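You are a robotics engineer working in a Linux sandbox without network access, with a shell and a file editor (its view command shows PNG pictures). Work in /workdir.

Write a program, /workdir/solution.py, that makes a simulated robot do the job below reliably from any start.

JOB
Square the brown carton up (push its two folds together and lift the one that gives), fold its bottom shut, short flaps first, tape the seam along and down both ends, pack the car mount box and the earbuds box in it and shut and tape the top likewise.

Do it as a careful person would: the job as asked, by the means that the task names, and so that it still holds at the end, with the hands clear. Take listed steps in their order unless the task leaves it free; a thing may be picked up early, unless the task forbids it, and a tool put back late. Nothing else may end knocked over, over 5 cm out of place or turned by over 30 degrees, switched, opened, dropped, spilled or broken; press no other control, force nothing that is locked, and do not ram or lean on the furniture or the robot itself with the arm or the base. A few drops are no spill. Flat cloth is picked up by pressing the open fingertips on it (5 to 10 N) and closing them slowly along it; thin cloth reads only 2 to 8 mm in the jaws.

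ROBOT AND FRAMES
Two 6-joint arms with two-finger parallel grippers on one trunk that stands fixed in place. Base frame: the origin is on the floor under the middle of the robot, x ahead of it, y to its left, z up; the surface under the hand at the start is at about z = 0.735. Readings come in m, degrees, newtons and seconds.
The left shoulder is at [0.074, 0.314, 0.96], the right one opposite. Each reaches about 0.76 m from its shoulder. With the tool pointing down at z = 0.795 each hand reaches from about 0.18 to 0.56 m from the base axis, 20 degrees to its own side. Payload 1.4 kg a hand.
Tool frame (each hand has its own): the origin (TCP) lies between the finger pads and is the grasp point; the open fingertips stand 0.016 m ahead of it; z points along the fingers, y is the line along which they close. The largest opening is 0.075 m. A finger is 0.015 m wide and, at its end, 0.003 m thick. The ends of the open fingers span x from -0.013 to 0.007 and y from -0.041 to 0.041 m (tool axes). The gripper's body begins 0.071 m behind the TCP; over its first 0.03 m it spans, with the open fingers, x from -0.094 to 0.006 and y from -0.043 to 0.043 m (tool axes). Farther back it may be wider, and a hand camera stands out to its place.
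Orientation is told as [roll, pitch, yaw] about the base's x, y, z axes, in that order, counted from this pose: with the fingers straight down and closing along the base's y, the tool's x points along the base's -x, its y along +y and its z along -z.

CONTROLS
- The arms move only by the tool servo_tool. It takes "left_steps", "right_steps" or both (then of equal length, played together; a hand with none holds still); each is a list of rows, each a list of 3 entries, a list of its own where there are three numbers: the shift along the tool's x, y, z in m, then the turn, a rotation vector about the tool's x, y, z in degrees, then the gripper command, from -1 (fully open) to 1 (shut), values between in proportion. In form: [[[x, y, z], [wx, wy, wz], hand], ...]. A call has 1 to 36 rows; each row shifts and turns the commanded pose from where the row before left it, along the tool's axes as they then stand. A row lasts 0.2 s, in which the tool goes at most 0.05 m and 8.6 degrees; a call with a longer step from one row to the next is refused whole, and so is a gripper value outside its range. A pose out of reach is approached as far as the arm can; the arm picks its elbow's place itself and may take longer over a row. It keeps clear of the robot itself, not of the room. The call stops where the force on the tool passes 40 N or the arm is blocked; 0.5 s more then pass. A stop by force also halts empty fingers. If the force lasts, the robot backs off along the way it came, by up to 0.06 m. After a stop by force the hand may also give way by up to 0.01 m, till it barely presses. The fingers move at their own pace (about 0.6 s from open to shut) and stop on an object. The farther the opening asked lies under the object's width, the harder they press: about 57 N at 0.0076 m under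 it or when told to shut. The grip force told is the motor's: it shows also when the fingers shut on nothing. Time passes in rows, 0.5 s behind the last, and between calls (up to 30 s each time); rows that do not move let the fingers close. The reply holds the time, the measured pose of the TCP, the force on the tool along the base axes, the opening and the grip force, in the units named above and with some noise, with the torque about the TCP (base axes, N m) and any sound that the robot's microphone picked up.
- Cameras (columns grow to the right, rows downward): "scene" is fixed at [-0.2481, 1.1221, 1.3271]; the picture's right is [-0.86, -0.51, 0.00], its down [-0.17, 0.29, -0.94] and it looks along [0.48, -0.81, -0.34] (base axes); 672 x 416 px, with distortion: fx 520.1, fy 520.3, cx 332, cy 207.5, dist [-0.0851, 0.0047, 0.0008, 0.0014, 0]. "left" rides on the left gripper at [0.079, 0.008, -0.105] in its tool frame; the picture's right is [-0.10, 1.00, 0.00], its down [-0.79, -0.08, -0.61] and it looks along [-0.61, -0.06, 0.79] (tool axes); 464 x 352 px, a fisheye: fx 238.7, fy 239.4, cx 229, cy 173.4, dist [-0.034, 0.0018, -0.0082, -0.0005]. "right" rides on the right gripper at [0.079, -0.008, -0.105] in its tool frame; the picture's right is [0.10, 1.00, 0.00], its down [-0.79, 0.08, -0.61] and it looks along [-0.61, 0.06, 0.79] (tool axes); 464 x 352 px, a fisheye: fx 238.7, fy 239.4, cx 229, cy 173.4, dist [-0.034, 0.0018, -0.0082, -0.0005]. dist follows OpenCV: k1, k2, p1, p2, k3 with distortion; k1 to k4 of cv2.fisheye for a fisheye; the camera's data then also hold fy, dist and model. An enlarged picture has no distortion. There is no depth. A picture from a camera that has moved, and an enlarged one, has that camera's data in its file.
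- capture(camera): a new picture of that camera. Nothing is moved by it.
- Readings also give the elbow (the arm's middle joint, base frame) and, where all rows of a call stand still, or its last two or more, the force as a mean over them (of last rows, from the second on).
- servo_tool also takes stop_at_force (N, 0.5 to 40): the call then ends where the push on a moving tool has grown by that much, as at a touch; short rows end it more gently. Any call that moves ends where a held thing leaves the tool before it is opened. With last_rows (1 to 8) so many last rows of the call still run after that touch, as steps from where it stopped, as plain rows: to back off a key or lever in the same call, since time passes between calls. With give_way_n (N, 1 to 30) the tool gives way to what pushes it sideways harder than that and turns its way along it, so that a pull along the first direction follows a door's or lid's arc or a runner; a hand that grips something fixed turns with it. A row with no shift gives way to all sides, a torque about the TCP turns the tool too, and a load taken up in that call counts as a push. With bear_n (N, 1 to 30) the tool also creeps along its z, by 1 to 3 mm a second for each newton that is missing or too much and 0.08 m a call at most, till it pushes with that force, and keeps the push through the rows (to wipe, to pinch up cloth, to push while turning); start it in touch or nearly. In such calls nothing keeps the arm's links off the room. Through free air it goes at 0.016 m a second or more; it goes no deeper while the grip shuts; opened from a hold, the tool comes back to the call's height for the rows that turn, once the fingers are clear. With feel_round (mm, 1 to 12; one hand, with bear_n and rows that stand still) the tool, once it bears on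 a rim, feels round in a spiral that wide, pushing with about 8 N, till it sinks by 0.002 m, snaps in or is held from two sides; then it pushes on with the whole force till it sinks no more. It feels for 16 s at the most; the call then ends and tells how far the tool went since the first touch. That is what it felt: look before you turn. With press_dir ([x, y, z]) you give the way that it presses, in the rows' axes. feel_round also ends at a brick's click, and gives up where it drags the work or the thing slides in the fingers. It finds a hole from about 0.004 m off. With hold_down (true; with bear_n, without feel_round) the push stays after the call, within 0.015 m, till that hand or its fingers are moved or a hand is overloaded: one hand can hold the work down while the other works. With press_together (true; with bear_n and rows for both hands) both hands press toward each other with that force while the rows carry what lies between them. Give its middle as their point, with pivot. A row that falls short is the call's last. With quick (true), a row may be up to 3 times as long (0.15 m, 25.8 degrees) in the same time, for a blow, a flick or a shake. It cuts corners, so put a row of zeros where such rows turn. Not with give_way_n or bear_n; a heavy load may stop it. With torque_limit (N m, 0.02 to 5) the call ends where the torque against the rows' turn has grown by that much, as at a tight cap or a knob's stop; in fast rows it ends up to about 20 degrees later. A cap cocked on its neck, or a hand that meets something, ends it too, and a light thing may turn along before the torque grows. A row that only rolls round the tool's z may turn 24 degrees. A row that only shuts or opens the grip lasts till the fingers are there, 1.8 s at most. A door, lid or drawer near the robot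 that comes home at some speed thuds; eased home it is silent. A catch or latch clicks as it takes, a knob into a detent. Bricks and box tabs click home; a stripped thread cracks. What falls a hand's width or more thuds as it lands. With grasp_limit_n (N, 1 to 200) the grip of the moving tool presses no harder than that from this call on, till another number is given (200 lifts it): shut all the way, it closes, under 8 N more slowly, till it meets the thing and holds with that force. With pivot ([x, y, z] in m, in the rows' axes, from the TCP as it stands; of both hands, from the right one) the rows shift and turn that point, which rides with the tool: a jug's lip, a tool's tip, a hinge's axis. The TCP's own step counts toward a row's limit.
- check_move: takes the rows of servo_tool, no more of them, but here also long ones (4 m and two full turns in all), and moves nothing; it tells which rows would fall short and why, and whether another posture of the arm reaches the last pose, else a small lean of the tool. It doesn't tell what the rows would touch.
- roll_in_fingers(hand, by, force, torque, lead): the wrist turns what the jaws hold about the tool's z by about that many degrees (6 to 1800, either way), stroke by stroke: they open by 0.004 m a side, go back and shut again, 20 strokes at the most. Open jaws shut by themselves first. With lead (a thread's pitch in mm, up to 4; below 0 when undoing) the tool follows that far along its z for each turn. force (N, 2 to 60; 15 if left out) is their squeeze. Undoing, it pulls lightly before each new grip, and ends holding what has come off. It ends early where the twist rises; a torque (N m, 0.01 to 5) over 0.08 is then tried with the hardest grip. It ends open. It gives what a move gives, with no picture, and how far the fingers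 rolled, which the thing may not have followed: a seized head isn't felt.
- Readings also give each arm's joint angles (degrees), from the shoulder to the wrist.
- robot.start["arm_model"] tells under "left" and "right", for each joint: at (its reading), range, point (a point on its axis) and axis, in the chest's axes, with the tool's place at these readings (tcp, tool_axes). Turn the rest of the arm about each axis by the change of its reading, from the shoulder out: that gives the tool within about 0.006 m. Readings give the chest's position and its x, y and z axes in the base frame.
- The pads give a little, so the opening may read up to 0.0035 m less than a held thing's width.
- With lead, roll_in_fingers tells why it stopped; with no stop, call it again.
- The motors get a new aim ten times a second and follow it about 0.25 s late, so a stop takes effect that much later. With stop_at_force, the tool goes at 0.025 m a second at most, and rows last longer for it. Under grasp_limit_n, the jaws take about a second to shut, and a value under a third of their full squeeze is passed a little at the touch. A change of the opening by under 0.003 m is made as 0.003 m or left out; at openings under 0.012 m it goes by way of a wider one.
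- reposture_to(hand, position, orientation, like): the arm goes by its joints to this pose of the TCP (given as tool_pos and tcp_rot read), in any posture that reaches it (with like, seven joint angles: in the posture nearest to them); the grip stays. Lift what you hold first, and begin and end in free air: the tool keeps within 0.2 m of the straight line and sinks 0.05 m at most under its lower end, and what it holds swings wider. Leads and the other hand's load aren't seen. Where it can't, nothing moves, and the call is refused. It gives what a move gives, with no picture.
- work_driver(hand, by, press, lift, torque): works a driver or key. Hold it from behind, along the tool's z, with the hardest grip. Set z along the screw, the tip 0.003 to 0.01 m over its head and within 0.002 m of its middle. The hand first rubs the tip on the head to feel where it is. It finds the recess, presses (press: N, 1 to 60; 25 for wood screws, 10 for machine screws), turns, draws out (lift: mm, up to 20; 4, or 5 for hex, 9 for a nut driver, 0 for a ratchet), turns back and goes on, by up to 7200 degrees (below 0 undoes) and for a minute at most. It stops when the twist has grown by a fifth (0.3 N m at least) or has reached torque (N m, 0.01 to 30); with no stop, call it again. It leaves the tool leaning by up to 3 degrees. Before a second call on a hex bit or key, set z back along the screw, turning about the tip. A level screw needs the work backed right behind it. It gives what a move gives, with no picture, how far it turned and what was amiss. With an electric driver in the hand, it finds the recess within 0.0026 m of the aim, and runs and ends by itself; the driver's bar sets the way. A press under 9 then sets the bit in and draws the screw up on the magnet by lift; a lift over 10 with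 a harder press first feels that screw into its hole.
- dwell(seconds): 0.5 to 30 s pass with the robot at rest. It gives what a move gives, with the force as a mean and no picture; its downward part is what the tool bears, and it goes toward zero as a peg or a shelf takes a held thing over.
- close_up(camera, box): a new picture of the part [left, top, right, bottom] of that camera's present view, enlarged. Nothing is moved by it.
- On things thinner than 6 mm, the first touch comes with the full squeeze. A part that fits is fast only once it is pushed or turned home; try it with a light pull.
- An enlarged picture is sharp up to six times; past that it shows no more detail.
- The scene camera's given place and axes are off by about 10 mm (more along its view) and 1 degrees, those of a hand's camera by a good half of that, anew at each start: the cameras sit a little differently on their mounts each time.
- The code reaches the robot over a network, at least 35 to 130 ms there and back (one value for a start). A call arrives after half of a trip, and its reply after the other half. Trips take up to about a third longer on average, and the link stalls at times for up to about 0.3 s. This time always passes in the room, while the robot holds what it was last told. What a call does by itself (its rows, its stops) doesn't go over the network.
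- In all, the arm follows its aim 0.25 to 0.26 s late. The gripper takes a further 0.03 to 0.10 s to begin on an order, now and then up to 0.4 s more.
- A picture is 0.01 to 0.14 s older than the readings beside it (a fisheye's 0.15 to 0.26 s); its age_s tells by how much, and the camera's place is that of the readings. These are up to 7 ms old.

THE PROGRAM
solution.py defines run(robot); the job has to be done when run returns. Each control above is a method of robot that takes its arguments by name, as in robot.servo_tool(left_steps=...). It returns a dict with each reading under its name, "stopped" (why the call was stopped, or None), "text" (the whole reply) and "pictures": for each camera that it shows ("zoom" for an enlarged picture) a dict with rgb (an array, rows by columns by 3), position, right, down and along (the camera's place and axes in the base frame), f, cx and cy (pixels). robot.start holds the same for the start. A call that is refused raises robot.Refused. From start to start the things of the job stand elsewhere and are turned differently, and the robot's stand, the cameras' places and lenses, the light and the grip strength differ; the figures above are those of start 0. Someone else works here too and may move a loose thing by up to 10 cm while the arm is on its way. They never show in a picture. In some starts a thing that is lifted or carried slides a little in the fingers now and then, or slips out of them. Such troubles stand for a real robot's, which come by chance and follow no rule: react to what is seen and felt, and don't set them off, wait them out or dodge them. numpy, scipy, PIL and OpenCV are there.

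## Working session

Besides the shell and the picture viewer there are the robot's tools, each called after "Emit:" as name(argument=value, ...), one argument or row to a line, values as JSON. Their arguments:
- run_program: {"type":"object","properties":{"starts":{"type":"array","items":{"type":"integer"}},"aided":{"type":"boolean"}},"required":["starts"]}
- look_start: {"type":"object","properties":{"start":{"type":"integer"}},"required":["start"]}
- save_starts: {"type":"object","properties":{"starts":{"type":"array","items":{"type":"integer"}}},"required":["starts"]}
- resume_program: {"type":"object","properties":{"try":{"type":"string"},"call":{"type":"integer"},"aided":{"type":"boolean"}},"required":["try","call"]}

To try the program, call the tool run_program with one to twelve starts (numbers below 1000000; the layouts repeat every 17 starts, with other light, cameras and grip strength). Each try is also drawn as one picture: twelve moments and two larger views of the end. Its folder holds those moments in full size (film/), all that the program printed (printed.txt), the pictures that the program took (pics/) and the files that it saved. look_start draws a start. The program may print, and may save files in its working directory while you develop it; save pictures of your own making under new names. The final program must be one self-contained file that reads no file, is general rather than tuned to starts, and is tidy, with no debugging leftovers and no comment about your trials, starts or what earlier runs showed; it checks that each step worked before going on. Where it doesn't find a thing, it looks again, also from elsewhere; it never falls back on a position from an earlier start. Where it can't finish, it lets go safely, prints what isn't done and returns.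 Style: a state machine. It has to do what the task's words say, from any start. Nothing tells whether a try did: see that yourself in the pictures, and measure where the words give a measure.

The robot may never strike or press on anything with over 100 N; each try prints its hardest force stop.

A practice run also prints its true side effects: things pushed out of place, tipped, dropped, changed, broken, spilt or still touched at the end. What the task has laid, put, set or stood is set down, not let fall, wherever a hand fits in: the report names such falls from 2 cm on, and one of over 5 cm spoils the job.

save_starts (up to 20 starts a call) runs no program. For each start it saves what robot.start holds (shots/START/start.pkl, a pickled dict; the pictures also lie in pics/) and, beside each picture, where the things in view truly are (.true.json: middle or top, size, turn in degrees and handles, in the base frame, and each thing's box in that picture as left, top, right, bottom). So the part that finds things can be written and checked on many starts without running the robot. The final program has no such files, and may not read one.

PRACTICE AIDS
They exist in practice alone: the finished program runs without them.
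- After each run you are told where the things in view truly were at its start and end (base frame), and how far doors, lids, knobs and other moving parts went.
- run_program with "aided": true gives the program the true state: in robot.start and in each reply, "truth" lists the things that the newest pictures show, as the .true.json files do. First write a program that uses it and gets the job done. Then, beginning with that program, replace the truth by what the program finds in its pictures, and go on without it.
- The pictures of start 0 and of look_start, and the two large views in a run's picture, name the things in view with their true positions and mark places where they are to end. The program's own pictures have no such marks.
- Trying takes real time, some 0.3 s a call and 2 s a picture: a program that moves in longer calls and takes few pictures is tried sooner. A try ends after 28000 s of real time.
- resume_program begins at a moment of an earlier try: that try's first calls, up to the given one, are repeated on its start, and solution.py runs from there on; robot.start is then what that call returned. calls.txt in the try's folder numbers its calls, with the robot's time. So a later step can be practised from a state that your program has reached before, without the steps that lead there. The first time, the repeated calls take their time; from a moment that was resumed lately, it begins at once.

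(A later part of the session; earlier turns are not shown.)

```bash
cd /workdir; sed -n 331,620p p/40_job.py
```

```text
            way, normal = axes @ vec(-cos(bend), 0, -sin(bend)), axes @ vec(-sin(bend), 0, cos(bend))
            return Goal(centre + axes @ vec(-.051, 0, .0765) + way * .048,
                        frame(-way * cos(swing) + axes[:, 1] * sin(swing), y=-normal), grip, at=ZERO)

        edge = carton.x + .127
        hold = pinch(0, edge, -22, -.004, OPEN, 30)
        behind = hold._replace(p=hold.p - hold.R[:, 2] * .06)
        self.body.fly({self.left: self.left.posture(REST), arm: raised(behind, .05)})
        self.body.move({arm: raised(behind, -.02)})
        self.body.move({arm: [raised(hold, -.012), hold]}, .075)
        self.body.grip(arm, SHUT, 5)
        self.body.move({arm: [pinch(20, edge - .025, -18, -.005, SHUT), pinch(45, foot + .08, -15, .004, SHUT),
                              pinch(50, foot, -15, .006, SHUT), pinch(50, foot, -15, -.018, SHUT),
                              pinch(72, foot, -5, -.016, SHUT)]}, .07)
        self.body.grip(arm, .45, 3)
        upright = pinch(92, foot, 12, -.005, .45)
        self.body.move({arm: [pinch(82, foot, 5, -.005, .45), upright]}, .05)
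        self.body.move({arm: upright._replace(p=upright.p - upright.R[:, 2] * .08 + UP * .01)})
        standing = Carton(*self.bench[:2], -90, 98, True, UNFOLDED, UNFOLDED)
        if not self.find_carton(standing, carton).standing:
            raise Trouble('the carton did not come to stand')
        return 'fold_short_flaps'

    # ------------------------------------------------------------ states: shutting an opening

    def fold_short_flaps(self):
        """Presses them far down into the carton, so that they spring back to level."""
        carton = self.carton

        def hinge(arm):
            return carton.left * arm.side * .112 - UP * .004, carton.left * arm.side

        def finger(arm, fold, moment=0, off=.006):
            p, normal = carton.on_flap(*hinge(arm), fold, .055, off)
            inward = np.interp(fold, (0, 60, 110, 140), (35, 30, 20, 13))
            return Goal(p, carton.leaning(arm, inward, 15), SHUT, -normal * moment / .055)

        def folds():
            return [carton.fold_at(*hinge(arm), arm.pose()[0]) for arm in self.arms]

        self.body.fly({arm: raised(finger(arm, 0, off=.035), .06) for arm in self.arms})
        self.body.move({arm: finger(arm, 0, off=.035) for arm in self.arms})
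        self.body.move({arm: [finger(arm, 0)] + [finger(arm, fold, .35) for fold in (20, 45, 70, 90)]
                        for arm in self.arms}, .06)
        if min(folds()) > 60:
            self.body.move({arm: [finger(arm, fold, .35) for fold in (110, 125, 138)] for arm in self.arms}, .06)
            self.body.wait(10)
        deepest = min(folds())
        self.body.move({arm: [finger(arm, fold, off=off) for fold, off in ((110, .01), (85, .02), (60, .04))
                              if fold < deepest] + [raised(finger(arm, 0, off=.02), .06)] for arm in self.arms}, .12)
        if deepest < 130:
            self.find_carton(*[carton._replace(near=(0, fold, 0, fold)) for fold in (0, 30, 60)])
            raise Trouble('the short flaps do not go down')
        self.find_carton(carton._replace(near=SHORT_IN, shear=92))
        return 'fold_long_flaps'

    def fold_long_flaps(self):
        """The left hand takes the nearer flap, the right one the other."""
        carton = self.carton

        def hinge(arm):
            return -carton.away * arm.side * .0765, -carton.away * arm.side

        def finger(arm, fold, moment=0, off=.005):
            p, normal = carton.on_flap(*hinge(arm), fold, .06, off)
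            p = p + carton.left * arm.side * np.interp(fold, (30, 90), (.003, .045))
            forward = np.interp(fold, (0, 90), (22, 5) if arm is self.right else (5, 0))
            return Goal(p, carton.leaning(arm, 43, forward), SHUT, -normal * moment / .06)

        def fold(arm):
            return carton.fold_at(*hinge(arm), arm.pose()[0]) + 5

        self.body.fly({arm: raised(finger(arm, 0, off=.035), .06) for arm in self.arms})
        self.body.move({arm: finger(arm, 0, off=.03) for arm in self.arms})
        self.body.move({arm: finger(arm, 0) for arm in self.arms}, .06)
        for moment in np.linspace(.45, .72, 10):
            self.body.move({arm: finger(arm, np.clip(fold(arm) + 20, 15, 90), moment) for arm in self.arms}, .07)
            if min(map(fold, self.arms)) > 82:
                self.body.wait(8)
                break
        reached = min(map(fold, self.arms))
        self.body.move({arm: [finger(arm, fold(arm) * .8, off=.01), raised(finger(arm, fold(arm) * .65, off=.04), .06)]
                        for arm in self.arms}, .12)
        if reached < 75:
            self.find_carton(carton, carton._replace(near=SPRUNG))
            raise Trouble('the long flaps do not go down')
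        self.find_carton(carton._replace(near=SPRUNG))
        return 'tape' if self.gun_home is not None else 'turn_gun'

    def turn_gun(self):
        """The gun can only be taken the wrong way round where it lies, so it is first laid down turned."""
        self.rest(self.right)
        self.pick_gun(-1, (10, 20, 30, 40))
        self.gun_home = self.places[GUN]
        self.shift(self.right, GUN_REST)
        self.rest(self.right)
        return 'tape'

    def holding(self, lift, force, opening):
        """The left hand's open fingers on the two long flaps."""
        carton = self.carton
        return Goal(carton.top + carton.left * .05 + UP * (.004 + lift), carton.leaning(self.left, 38), gap(opening),
                    -UP * force)

    def tape(self):
        """Runs a strip up the right end and along the seam, while the left hand holds the flaps down."""
        left, right = self.arms
        self.body.fly({left: self.holding(.08, 0, .065)})
        self.body.move({left: [self.holding(.035, 0, .065), self.holding(.015, 6, .06), self.holding(0, 14, .045)]},
                       .07)
        self.find_carton(self.carton._replace(near=FOLDED), arms=[right])
        self.rest(right)
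        self.pick_gun(1, [25])
        self.body.move({right: raised(self.resting(right, self.places[GUN]), .1)})
        self.run_strip()
        self.lay_gun_down()
        self.ends_taped += 1
        self.find_carton()
        if self.ends_taped % 2:
            return 'spin'
        return 'return_gun' if self.packed else 'turn_over'

    def gun_upright(self, p, lean, push=ZERO):
        """The goal with the roller at p; the lean is the handle's, toward the left."""
        u = self.carton.left
        return self.carried(self.right, p, frame(cross(UP, u), x=-UP * cos(lean) - u * sin(lean)), push, ROLLER)

    def gun_aloft(self):
        return self.gun_upright(vec(.44, -.27, .93), -45)

    def run_strip(self):
        left, right = self.arms
        carton = self.carton
        corner = carton.top + UP * CARD / 2 - carton.left * HALF_LENGTH
        axes, fix = np.stack([carton.left, UP, carton.away], 1), np.zeros(3)

        def roll(along, up, lean, push=(0, 0), speed=.06):
            """One move of the roller, counted from the corner; what it is off by, where it does not
            press, is taken out in the next."""
            aim, free = vec(along, up, 0), vec(*push, 0) == 0
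            goal = self.gun_upright(corner + axes @ (aim + fix * free), lean, axes @ (*push, 0))
            self.body.move({right: goal}, speed)
            miss = aim - (right.pose(goal.at)[0] - corner) @ axes
            fix[:] = np.clip(fix + .6 * miss * free, -.025, .025)

        r = ROLLER_RADIUS
        self.body.fly({right: self.gun_aloft()})
        roll(-.05, -.045, -42, speed=.15)
        roll(-.025, -.048, -42)
        self.body.sounds = ''
        roll(-r, -.048, -42, (4.5, 0))
        for up in (-.03, -.012, -.003):
            roll(-r, up, -42, (4.5, 0))
        roll(-r * .7, r * .7, -36, (1.2, -1.2))
        roll(.002, r, -28, (0, -2))
        for along, lean in ((.008, -20), (.035, -15), (.065, -15), (.095, -15)):
            roll(along, r, lean, (0, -5.5))
        self.body.move({left: [self.holding(0, 0, .045), self.holding(.06, 0, .045)]}, .1)
        self.body.fly({left: left.posture((-20, 5, 100, 70, 90, 0))})
        for along in (.13, .17, .2, .222):
            roll(along, r, -15, (0, -5.5))
        if 'rip' not in self.body.sounds:
            print('No tape was heard to unroll.')
        for along, up, lean in ((.245, r, -25), (.285, .005, -47), (.31, -.015, -50)):
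            if 'snap' not in self.body.sounds:
                roll(along, up, lean)
        self.body.move({right: [self.gun_upright(corner + axes @ (along, .07, 0), -35) for along in (.27, 0)]}, .2)
        self.body.move({right: self.gun_aloft()}, .2)

    def lay_gun_down(self):
        self.body.fly({self.right: raised(self.resting(self.right, GUN_REST), .1)})
        self.put(self.right, GUN_REST)
        self.rest(self.right)

    def spin(self):
        """Two fingertips at opposite corners turn the carton end for end."""
        for _ in range(5):
            carton = self.carton
            to_go = 90 - carton.yaw
            if abs(to_go) < 9:
                self.carton = carton._replace(yaw=carton.yaw - 180)
                return 'tape'
            angle, drift = np.clip(to_go, -100, 100), np.clip(level(self.bench - carton.centre), -.04, .04)
            walls = [(heading(carton.yaw + 90 * k), *(HALF_LENGTH, HALF_WIDTH)[::1 - 2 * (k % 2)]) for k in range(4)]
            out, corner = max(((out, out * (depth + .013) + cross(UP, out) * np.sign(angle) * (span - .025))
                               for out, depth, span in walls),
                              key=lambda peg: unit(turn(UP * angle / 2) @ peg[1]) @ heading(95))

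            def peg(arm, share, off=0):
                p = carton.top + drift * share + turn(UP * angle * share) @ (corner + out * off) * arm.side
                return arm.pointing(p, at=vec(-.012, 0, -.006))

            self.body.fly({arm: raised(peg(arm, 0, .02), .07) for arm in self.arms})
            self.body.move({arm: peg(arm, 0, .02) for arm in self.arms})
            self.body.move({arm: [peg(arm, share) for share in np.linspace(0, 1, 9)] for arm in self.arms}, .08)
            self.body.move({arm: [peg(arm, 1, .02), raised(peg(arm, 1, .02), .07)] for arm in self.arms})
            self.find_carton(Carton(*(vec(*drift[:2], angle) + carton[:3]), *carton[3:]))
        raise Trouble('the carton does not turn round')

    # ------------------------------------------------------------ states: turning over and packing

    def turn_over(self):
        """Both hands clamp the end walls and tip the carton a quarter turn away from the robot."""
        carton = self.carton
        tipped = Carton(.415, .02, -90, 90, not carton.standing, *((FOLDED, UNFOLDED)[::1 if carton.standing else -1]))

        def clamp(arm, share, height, force=9, off=.004):
            u = unit(carton.left + (tipped.left - carton.left) * share)
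            inward, way = -u * arm.side, turn(u * (90 * share - 60)) @ -UP
            centre = level(carton.centre + (tipped.centre - carton.centre) * share) + UP * height
            return Goal(centre - inward * (HALF_LENGTH + off), frame(inward * sin(52) + way * cos(52), x=-inward),
                        gap(.06), inward * force)

        start, end = carton.centre[2], tipped.centre[2]
        peak = BOARD_TOP + .02 + np.hypot(HALF_WIDTH, HEIGHT / 2 + FLAP * carton.standing)
        self.body.fly({arm: clamp(arm, 0, start + .12, 0, .05) for arm in self.arms})
        self.body.move({arm: clamp(arm, 0, start, 0, .03) for arm in self.arms})
        self.body.settle(*self.arms)
        self.body.move({arm: [clamp(arm, 0, start, 0), clamp(arm, 0, start, 4), clamp(arm, 0, start)]
                        for arm in self.arms}, .04)
        path = (0, start + .02), (.25, peak), (.5, peak), (.75, (peak + end + .035) / 2), (1, end + .02)
        self.body.move({arm: [clamp(arm, *point) for point in path] for arm in self.arms}, .06)
        self.body.move({arm: [clamp(arm, 1, end - .004, force) for force in (9, 6, 3, 0)] for arm in self.arms}, .03)
        self.body.move({arm: [clamp(arm, 1, end, 0, .04), raised(clamp(arm, .7, end, 0, .06), .14)]
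                        for arm in self.arms})
        if self.find_carton(tipped, carton).standing == carton.standing:
            raise Trouble('the carton did not tip over')
        return 'pack' if self.carton.standing else 'turn_over'

    def pack(self):
        """Sets the next box down across the middle of the carton, clear of the short flaps' swing."""
        arm, name = self.left, list(BOXES)[len(self.packed)]
        back, pitch, offset = PACKING[name]
        carton = self.carton
        self.rest(*self.arms)
        self.pick(arm, name, lambda place: self.box_holds(name, place, back, [pitch]), .054, 30)
        floor = BOARD_TOP + CARD + sum(BOXES[other][1][2] for other in self.packed)
        way = carton.away * -np.sign(self.held[arm].axes[0, 0])

        def inside(foot, tilt):
            return self.carried(arm, level(carton.centre + carton.away * offset) + UP * foot,
                                turn(-carton.left * tilt) @ frame(UP, x=way))

        p, R = arm.pose()
        self.body.move({arm: Goal(p + UP * .1, R)})
        over = inside(.955, 14 + pitch)
        self.body.fly({arm: over._replace(p=vec(.36, .25, .955))})
        self.body.move({arm: over})
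        self.body.settle(arm)
        self.body.move({arm: [inside(.88, 6 + pitch), inside(floor + .05, 2)]}, .1)
        self.let_go(arm, inside(floor, 0))
        self.body.move({arm: [goal._replace(grip=gap(.07)) for goal in (
            Goal(*self.above(carton, .86, 0)), Goal(*self.above(carton, .96, 14)))]})
        self.packed.append(name)
        self.find_carton()
        return 'pack' if len(self.packed) < len(BOXES) else 'fold_short_flaps'

    @staticmethod
    def above(carton, height, tilt):
        return level(carton.centre - carton.away * .034) + UP * height, rpy(0, -tilt, carton.yaw + 90)

    def return_gun(self):
        self.rest(*self.arms)
        self.pick_gun(-1, [max((10, 20, 30, 40), key=lambda lean: min(
            self.right.ease(*self.gun_holds(place, -1, [lean])) for place in (self.gun_home, self.places[GUN])))])
        self.shift(self.right, self.gun_home)
        self.rest(self.right)
        return None

    # ------------------------------------------------------------ the machine

    def run(self, state='survey'):
        while state:
            state = getattr(self, state)()


def run(robot):
    Job(robot).run()
```

```bash
cd /workdir; cat p/20_see.py p/30_eyes.py
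```

```text
# ---------------------------------------------------------------- models of things

BOARD_TOP = .741
LENGTH, WIDTH, HEIGHT, FLAP, CARD = .22, .15, .101, .076, .0036
BOXES = {'car mount box': ('purple', vec(.105, .055, .048)),
         'earbuds box': ('yellow', vec(.075, .054, .032))}

# A thing is a list of blocks; `axes` holds a block's axes as columns, `half` its half sizes.
Block = namedtuple('Block', 'centre axes half colour')

# Shares of red and of blue in each colour, in light in which the board is grey.
COLOURS = {'card': (.418, .243), 'purple': (.374, .346), 'yellow': (.463, .178), 'red': (.592, .188),
           'tape': (.505, .161), 'board': (1 / 3, 1 / 3), 'table': (1 / 3, 1 / 3)}


def board_blocks(x, y, yaw):
    return [Block(vec(x, y, BOARD_TOP - .003), turn(UP * yaw), vec(.23, .49, .003), 'board')]


def carton_blocks(centre, axes, shear=90.0, near=(0, 0, 0, 0), far=(0, 0, 0, 0)):
    """Walls and flaps. The axes run along the long walls, from the far opening to the near one,
    and across; near and far are the flaps' folds at the two openings, a long flap first."""
    along, mouth, across = axes.T
    side = WIDTH * (along * cos(shear) + across * sin(shear))
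    corners = [centre + along * LENGTH * a + side * b for a, b in ((-.5, -.5), (.5, -.5), (.5, .5), (-.5, .5))]
    blocks = []
    for k in range(4):
        a, b = corners[k], corners[(k + 1) % 4]
        run, half = unit(b - a), norm(b - a) / 2
        out = cross(mouth, run)
        middle, hinge = (a + b + out * CARD) / 2, HEIGHT / 2 - .004 * (k % 2)
        blocks.append(Block(middle, np.stack([run, mouth, out], 1), vec(half, hinge, CARD / 2), 'card'))
        for end, fold in ((mouth, near[k]), (-mouth, far[k])):
            way = end * cos(fold) - out * sin(fold)
            blocks.append(Block(middle + end * hinge + way * FLAP / 2, np.stack([run, way, cross(run, way)], 1),
                                vec(half - .003, FLAP / 2, CARD / 2), 'card'))
    return blocks


def flat_blocks(x, y, yaw):
    return carton_blocks(vec(x, y, BOARD_TOP + .0062), turn(UP * yaw), 2.0)


def box_blocks(name, x, y, yaw, foot=BOARD_TOP):
    colour, size = BOXES[name]
    return [Block(vec(x, y, foot + size[2] / 2), turn(UP * yaw), size / 2, colour)]


def disc_blocks(centre, axes, radius, half, colour):
    size = vec(radius * .99, radius * .265, half)
    return [Block(centre, axes @ turn(UP * angle), size, colour) for angle in range(0, 180, 30)]


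def gun_blocks(handle, axes):
    """The axes run from the handle to the nose, toward the roll, and up when the gun lies."""
    roll = handle + axes @ vec(.1205, .024, 0)
    return ([Block(handle, axes, vec(.0635, .0125, .015), 'red')] + disc_blocks(roll, axes, .0525, .024, 'tape')
            + disc_blocks(roll + axes[:, 2] * .024, axes, .037, .001, 'red'))


def stacked(blocks):
    return [np.array(part) for part in list(zip(*blocks))[:3]]


def first_hit(blocks, eye, rays):
    """For each ray the block that it meets first (-1: none), that block's face and the distance."""
    centres, axes, halves = stacked(blocks)
    start = np.einsum('bi,bij->bj', eye - centres, axes)
    ways = np.einsum('ni,bij->nbj', rays, axes) + 1e-12
    one, two = (-halves - start) / ways, (halves - start) / ways
    entries = np.minimum(one, two)
    entry = entries.max(2)
    entry[(entry > np.maximum(one, two).min(2)) | (entry < 0)] = np.inf
    rows, block = np.arange(len(rays)), entry.argmin(1)
    face, depth = entries[rows, block].argmax(1), entry[rows, block]
    return np.where(np.isfinite(depth), block, -1), axes[block, :, face], depth


def edge_points(blocks, spacing):
    """Points on the blocks' edges: the block, the place in its half sizes and the edge's axis."""
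    owners, places, runs = [], [], []
    for index, block in enumerate(blocks):
        for axis in range(3):
            count = int(2 * block.half[axis] / (spacing * (2 if block.colour == 'board' else 1)))
            for signs in itertools.product((-1, 1), repeat=2) if count > 1 else ():
                place = np.tile(np.insert(vec(*signs), axis, 0), (count, 1))
                place[:, axis] = (np.arange(count) + .5) / count * 2 - 1
                places.append(place)
                owners += [index] * count
                runs += [axis] * count
    return np.array(owners), np.concatenate(places), np.array(runs)


def placed(blocks, owners, places):
    centres, axes, halves = stacked(blocks)
    return centres[owners] + np.einsum('nij,nj->ni', axes[owners], places * halves[owners])


# ---------------------------------------------------------------- pictures

class View:
    """A fisheye picture and its camera: `eye`, `axes` (right, down, along) and the lens's `zoom`."""

    def __init__(self, picture):
        self.lens = picture
        self.eye, self.zoom = np.array(picture['position']), 1.0
        self.axes = frame(picture['along'], x=np.array(picture['right']))
        self.rgb = cv2.GaussianBlur(picture['rgb'].astype(np.float32), (0, 0), .7) + 4
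        self.uncover()
        self.balance(np.ones(3))

    def uncover(self):
        rows, columns = np.indices(self.rgb.shape[:2])
        self.hidden = np.uint8(np.hypot(columns - self.lens['cx'], rows - self.lens['cy']) > self.lens['f'])

    def balance(self, grey):
        rgb = self.rgb / (grey / grey.mean()).astype(np.float32)
        total = rgb.sum(2)
        self.features = np.dstack([rgb[..., 0] / total, rgb[..., 2] / total, np.log(total)])

    def project(self, points, pose=None):
        eye, axes, zoom = pose or (self.eye, self.axes, self.zoom)
        x, y, z = ((np.atleast_2d(points) - eye) @ axes).T
        radius = np.hypot(x, y) + 1e-12
        angle = np.minimum(np.arctan2(radius, z), 1.3)
        scale = zoom * angle * np.polyval([*self.lens['dist'][::-1], 1], angle ** 2) / radius
        return np.stack([self.lens['cx'] + self.lens['f'] * x * scale,
                         self.lens['cy'] + self.lens['fy'] * y * scale], 1)

    def hide(self, points, margin=4):
        """Marks the outline of a part of the robot as not to be trusted."""
        points = points[(points - self.eye) @ self.axes[:, 2] > .01]
        if len(points) > 2:
            hull = cv2.convexHull(self.project(points).round().astype(np.int32))
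            cv2.fillConvexPoly(self.hidden, hull, 1)
            cv2.polylines(self.hidden, [hull], True, 1, 2 * margin)

    def sample(self, pixels):
        """The features at these pixels, and whether they can be trusted."""
        x, y = np.float32(pixels[..., 0]), np.float32(pixels[..., 1])
        hidden = cv2.remap(self.hidden, x, y, cv2.INTER_NEAREST, borderValue=1)
        return cv2.remap(self.features, x, y, cv2.INTER_LINEAR, borderMode=cv2.BORDER_REPLICATE), hidden == 0

    def look_at(self, points):
        """As sample, for an array of rows of points in space."""
        flat = points.reshape(-1, 3)
        pixels = np.where(((flat - self.eye) @ self.axes[:, 2])[:, None] > 0, self.project(flat), -9)
        return self.sample(pixels.reshape(*points.shape[:2], 2))

    def edges(self, blocks, reach, spacing=.008, inner=True):
        """Looks up to `reach` pixels across each visible edge of the blocks for it in the picture."""
        owners, places, runs = edge_points(blocks, spacing)
        points = placed(blocks, owners, places)
        rays = points - self.eye
        depth = np.linalg.norm(rays, axis=1)
        aside = np.cross(rays, stacked(blocks)[1][owners, :, runs])
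        aside *= (.8 * depth / self.lens['f'] / (np.linalg.norm(aside, axis=1) + 1e-9))[:, None]
        a, face_a, depth_a = first_hit(blocks, self.eye, rays - aside)
        b, face_b, depth_b = first_hit(blocks, self.eye, rays + aside)
        names = np.array([block.colour for block in blocks] + ['table'])
        tints = np.array([COLOURS[name] for name in names])
        change = tints[b] - tints[a]
        contrast = np.linalg.norm(change, axis=1)
        rim = (names[a] == 'board') * 1.0 * (b < 0) - (names[b] == 'board') * 1.0 * (a < 0)
        crease = inner & (names[a] == 'card') & (names[b] == 'card') & (abs((face_a * face_b).sum(1)) < .8)
        own = ((a == owners) & (abs(depth_a - 1) < .03)) | ((b == owners) & (abs(depth_b - 1) < .03))
        front = np.minimum(depth_a, depth_b) > .97
        keep = own & front & ((contrast > .03) | (rim != 0) | crease) & (rays @ self.axes[:, 2] > .25 * depth)
        if not keep.any():
            return None
        weights = np.c_[change / (contrast[:, None] ** 2 + 1e-9), rim / .4 + crease / .5][keep]
        points, runs = points[keep], stacked(blocks)[1][owners, :, runs][keep]
        pixels = self.project(points)
        normals = (self.project(points + runs * 1e-3) - pixels) @ [[0, 1], [-1, 0]]
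        normals *= np.sign(((self.project(points + aside[keep]) - pixels) * normals).sum(1))[:, None]
        normals /= np.linalg.norm(normals, axis=1)[:, None] + 1e-12
        steps = np.arange(-reach - 2, reach + 3)
        features, trusted = self.sample(pixels[:, None] + normals[:, None] * steps[:, None])
        profile = np.einsum('nsk,nk->ns', features, weights)
        rise = profile[:, 3:] + profile[:, 2:-1] - profile[:, 1:-2] - profile[:, :-3]
        rise = np.where(crease[keep, None], abs(rise), rise) / 1.4
        rise *= trusted[:, 3:] & trusted[:, :-3]
        middle = steps[1:-2] + .5
        best = (np.minimum(rise, 1 + rise / 20) * (1 - .4 * (middle / (reach + 1)) ** 2))[:, 1:-1].argmax(1) + 1
        rows = np.arange(len(best))
        low, top, high = rise[rows, best - 1], rise[rows, best], rise[rows, best + 1]
        shift = middle[best] + np.clip((high - low) / (2 * np.maximum(2 * top - low - high, 1e-6)), -1, 1)
        seen = trusted[:, reach + 2]
        return Edges(owners[keep][seen], places[keep][seen], normals[seen],
                     (pixels + normals * shift[:, None])[seen], np.clip(top * 2.5 - .4, 0, 1)[seen], shift[seen])


Edges = namedtuple('Edges', 'owners places normals found strength shift')


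def linear(function, x, units):
    """A function's value at x, and its slopes per unit of each number."""
    value = function(x)
    return value, np.array([function(x + step) - value for step in np.diag(units / 100)]).T * 100


def fit(views, build, poses, guess, spread, reaches, start=None, extra=lambda x: [], **options):
    """The numbers x for which the blocks build(x), seen from poses(x), lie best on the views' edges.
    `spread` tells how far off each number of the guess may be; extra(x) are other misses, in their
    own spreads. Also gives the last edges found."""
    guess, spread = np.array(guess, float), np.array(spread, float)
    x = np.array(guess if start is None else start)
    for reach in reaches:
        blocks, found = build(x), []
        for view, pose in zip(views, poses(x)):
            view.eye, view.axes, view.zoom = pose
            found.append(view.edges(blocks, reach, **options))

        def misses(x):
            blocks = build(x)
            return np.concatenate([[]] + [
                ((view.project(placed(blocks, e.owners, e.places), pose) - e.found) * e.normals).sum(1)
                for view, pose, e in zip(views, poses(x), found) if e])

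        def doubts(x):
            return np.r_[(x - guess) / spread, extra(x)]

        strength = np.concatenate([[]] + [e.strength for e in found if e])
        (miss, slopes), (doubt, leanings) = linear(misses, x, spread), linear(doubts, x, spread)
        step = np.zeros(len(x))
        for scale in np.geomspace(max(reach / 1.5, .8), max(reach / 8, .6), 6):
            weight = strength / (1 + ((miss + slopes @ step) / scale) ** 2) ** 2 / max(reach, 3) ** 2
            step = -np.linalg.solve(slopes.T * weight @ slopes + leanings.T @ leanings,
                                    slopes.T * weight @ miss + leanings.T @ doubt)
        x += step * spread
    return x, found


def likeness(features, colours):
    width = np.clip(.7 * np.linalg.norm(np.array(colours) - 1 / 3, axis=-1), .03, .045)
    return np.exp(-((features[..., :2] - colours) ** 2).sum(-1) / width ** 2)


def moved(points, places):
    """The points for each of the places (x, y, yaw) of the thing that they belong to."""
    x, y, z = points.T
    c, s = cos(places[:, 2:]), sin(places[:, 2:])
    return np.stack([places[:, :1] + c * x - s * y, places[:, 1:2] + s * x + c * y, z + 0 * c], -1)


def grid(middle, spans, steps):
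    axes = [m + np.arange(-span, span + step / 2, step) for m, span, step in zip(middle, spans, steps)]
    return np.stack(np.meshgrid(*axes), -1).reshape(-1, len(axes))


def coloured(views, blocks, places):
    """How well the pictures show the blocks' colours with the thing at each of these places."""
    owners, spots, _ = edge_points(blocks, max(block.half.max() for block in blocks) / 3)
    points, tints = placed(blocks, owners, spots * .85), np.array([COLOURS[block.colour] for block in blocks])
    bare = (tints[first_hit(blocks, UP * 9, points - UP * 9)[0]] == tints[owners]).all(1)
    chosen = np.nonzero(bare)[0][np.linspace(0, bare.sum() - 1, 70).astype(int)]
    points, colours, scores = points[chosen], tints[owners[chosen]], []
    for some in np.array_split(places, len(places) // 5000 + 1):
        seen = [view.look_at(moved(points, some)) for view in views]
        scores.append(sum(((likeness(features, colours) - .3) * trusted).mean(1) for features, trusted in seen))
    return np.concatenate(scores) / len(views) / .7


def support(found):
    """The share of the edges in view that the pictures show where they should be."""
    shown = np.concatenate([[]] + [(e.strength > .3) & (abs(e.shift) < 2.5) for e in found if e])
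    return shown.sum() / (len(shown) + 8)


# ---------------------------------------------------------------- the hand cameras

FINGER = vec((-.008, 0, .016), (.006, 0, .016), (-.008, .003, .016), (.006, .003, .016), (-.014, 0, .011),
             (-.088, 0, -.057), (.006, 0, -.07), (.006, .031, -.058), (-.088, .029, -.057), (-.04, .017, -.012))
TIP_MARKS = vec((.0037, -.0398, .015), (.0037, .0398, .015))   # the open tips as the camera sees them
PALM = vec(*itertools.product((-.096, -.05, .008), (-.07, 0, .07), (-.058, -.1)))
BALL = vec(*(unit(v) for v in itertools.product((-1, 0, 1), repeat=3) if any(v)))


class Eyes:
    """Takes pictures with the hand cameras and learns from them how the arms truly stand."""

    def __init__(self, body):
        self.body = body
        self.told, self.mount, self.grey = {}, {}, {}
        for arm in body.arms:
            view, (p, R) = View(body.robot.start['pictures'][arm.name]), arm.read_pose
            self.told[arm] = self.mount[arm] = R.T @ (view.eye - p), R.T @ view.axes, 1.0
            self.grey[arm] = np.ones(3)

    def take(self, arm):
        view = View(self.body.note(self.body.robot.capture(camera=arm.name))['pictures'][arm.name])
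        place, axes, _ = self.told[arm]
        tool = view.axes @ axes.T
        view.arm, view.joints = arm, {other: other.read_joints for other in self.body.arms}
        view.joints[arm] = arm.told_joints(view.eye - tool @ place, tool)
        view.openings = {other: other.opening for other in self.body.arms}
        return self.place(view)

    def place(self, view):
        """Gives a view the camera's true pose and colours, and hides the robot in it."""
        view.eye, view.axes, view.zoom = self.camera(
            view, view.arm.offset, view.arm.shift, self.mount[view.arm])
        view.balance(self.grey[view.arm])
        view.uncover()
        view.hidden[262:] = 1
        for arm, q in view.joints.items():
            p, R, joints, _ = arm.chain(q + arm.offset)
            for side in (-1, 1):
                view.hide(p + ((FINGER + Y * view.openings[arm] / 2) * vec(1, side, 1)) @ R.T)
            view.hide(p + PALM @ R.T)
            if arm is not view.arm:
                view.hide(p + np.r_[BALL * .03 + vec(.087, 0, -.116), BALL * .04 + vec(-.044, 0, -.12)] @ R.T)
                for a, b in zip(joints, [*joints[1:], p + R @ vec(-.044, 0, -.1)]):
                    view.hide(np.r_[a + BALL * .055, b + BALL * .055])
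        return view

    @staticmethod
    def camera(view, offset, shift, mount):
        p, R = view.arm.fk(view.joints[view.arm] + offset)
        return p - view.arm.shift + shift + R @ mount[0], R @ mount[1], mount[2]

    def learn_grey(self, views):
        """The colour that the board has in each camera."""
        points = grid((.45, -.2, BOARD_TOP), (.13, .36, 0), (.02, .02, 1))[None]
        for arm in self.body.arms:
            self.grey[arm] = np.ones(3)
            seen = [self.place(view).look_at(points) for view in views if view.arm is arm]
            red, blue = np.concatenate([features[trusted][:, :2] for features, trusted in seen]).T
            plain = red - blue < np.percentile(red - blue, 20) + .04
            red, blue = np.median(red[plain]), np.median(blue[plain])
            self.grey[arm] = vec(red, 1 - red - blue, blue)

    def find_tips(self, views):
        """The pixels of the two open fingertips, which stay dark while the rest changes."""
        light, tips = np.median([view.rgb.sum(2) for view in views], 0), []
        for x, y in views[0].project(TIP_MARKS, self.told[views[0].arm]).round().astype(int):
            patch = cv2.resize(light[y - 32:y + 32, x - 32:x + 32], None, fx=4, fy=4)
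            parts = ndimage.label(patch < (np.percentile(patch, 3) + np.median(patch)) / 2)[0]
            rows, columns = np.nonzero(parts == np.bincount(parts[-1], parts[-1] > 0).argmax())
            top = rows < rows.min() + 24
            tips.append(vec(columns[top].mean(), rows[top].mean()) / 4 - .375 + (x - 32, y - 32))
        return np.array(tips)

    def calibrate(self, views):
        """Fits the arms' errors and the places of carton and board to views of those two.
        Gives the two places and the share of their edges that the poorest views show."""
        own = {arm: [view for view in views if view.arm is arm] for arm in self.body.arms}
        tips = {arm: self.find_tips(own[arm]) for arm in own}
        self.learn_grey(views)
        views = [self.place(view) for view in views]
        places = grid((.44, -.15, -50), (.2, .26, 85), (.02, .02, 10))
        flat = places[coloured(views, flat_blocks(0, 0, 0), places).argmax()]

        def errors(x):
            return {arm: (e[:6], e[6:9], (eye + axes @ e[9:12], axes @ turn(e[12:15]), .992 + e[15]))
                    for (arm, (eye, axes, _)), e in zip(self.told.items(), x[:32].reshape(2, 16))}

        def tip_misses(x):
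            return np.ravel([own[arm][0].project(TIP_MARKS, mount) - tips[arm]
                             for arm, (_, _, mount) in errors(x).items()]) / .6

        def poses(x):
            known = errors(x)
            return [self.camera(view, *known[view.arm]) for view in views]

        def build(x):
            return flat_blocks(*x[32:35]) + (board_blocks(*x[35:]) if len(x) > 35 else [])

        def adopt(x):
            for arm, (offset, shift, mount) in errors(x).items():
                arm.calibrate(offset, shift)
                self.mount[arm] = mount
            for view in views:
                self.place(view)

        spread = np.r_[[.5, .5, .5, 3, 3, 3, .012, .012, .012, .004, .004, .008, .6, .6, .6, .007] * 2,
                       .1, .1, 20]
        guess = np.r_[np.zeros(32), flat]
        x = fit(views, build, poses, guess, spread, (34, 26, 20, 14, 10, 6, 4),
                extra=tip_misses, inner=False)[0]
        adopt(x)
        board = self.find_board(views)
        x, found = fit(views, build, poses, np.r_[guess, board], np.r_[spread, .1, .1, 20], (10, 7, 5, 3, 3),
                       start=np.r_[x, board], extra=tip_misses, inner=False)
        adopt(x)
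        quality = np.percentile([support([e]) for e in found], 20)
        return self.oriented(views, x[32:35]), x[35:], quality

    @staticmethod
    def find_board(views):
        """The board is darker than the table all round its rim."""
        along = np.linspace(-.9, .9, 12)
        rim = np.concatenate([np.roll(np.c_[along, 0 * along + side], k, 1) for side in (-1, 1) for k in (0, 1)])
        places, score = grid((.46, -.2, 0), (.15, .22, 2), (.008, .008, 2)), 0
        for view in views:
            (inner, seen), (outer, seen_too) = (
                view.look_at(moved(np.c_[rim * (vec(.23, .49) + out), 0 * rim[:, 0] + BOARD_TOP], places))
                for out in (-.009, .009))
            plain = likeness(inner, COLOURS['board']) * likeness(outer, COLOURS['table']) * seen * seen_too
            score += (np.clip(outer[..., 2] - inner[..., 2], -.1, .25) * plain).sum(1)
        return places[score.argmax()]

    @staticmethod
    def oriented(views, flat):
        """The flat carton's place with the yaw that puts its short upper wall where the slots say."""
        lines = grid((-.035, 0, BOARD_TOP + .011), (.012, .115, 0), (.002, .01, 1))
        lines = lines[abs(lines[:, 1]) > .06]
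        places, dark = np.array([flat, flat + vec(0, 0, 180)]), 0
        for view in views:
            features, trusted = view.look_at(moved(lines, places))
            light, seen = features[..., 2].reshape(2, -1, 13), trusted.reshape(2, -1, 13).all(2)
            dark += ((np.median(light, 2) - light.min(2)) * seen).sum(1)
        x, y, yaw = places[dark.argmax()]
        return vec(x, y, wrap(yaw + 90) - 90)

    @staticmethod
    def locate(views, build, guess, spread, spans):
        """Finds the thing build(x, y, yaw, ...) up to `spans` from the guess.
        Gives its numbers and the share of its edges that the views show."""
        guess, poses = np.array(guess, float), [(view.eye, view.axes, view.zoom) for view in views]
        places = grid(guess[:3], spans, (.01, .01, 10))
        score = coloured(views, build(0, 0, 0, *guess[3:]), places)
        results = []
        for _ in range(3):
            best = places[score.argmax()]
            x, found = fit(views, lambda x: build(*x), lambda x: poses, np.r_[best, guess[3:]],
                           [.02, .02, 12, *spread], (12, 8, 5, 4))
            shown = coloured(views, build(0, 0, 0, *x[3:]), x[None, :3])[0]
            results.append((support(found) * (shown > 0), x))
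            if results[-1][0] > .7:
                break
            score[(abs(places - best) < (.025, .025, 25)).all(1)] = -9
        quality, x = max(results, key=lambda result: result[0])
        return x, quality
```

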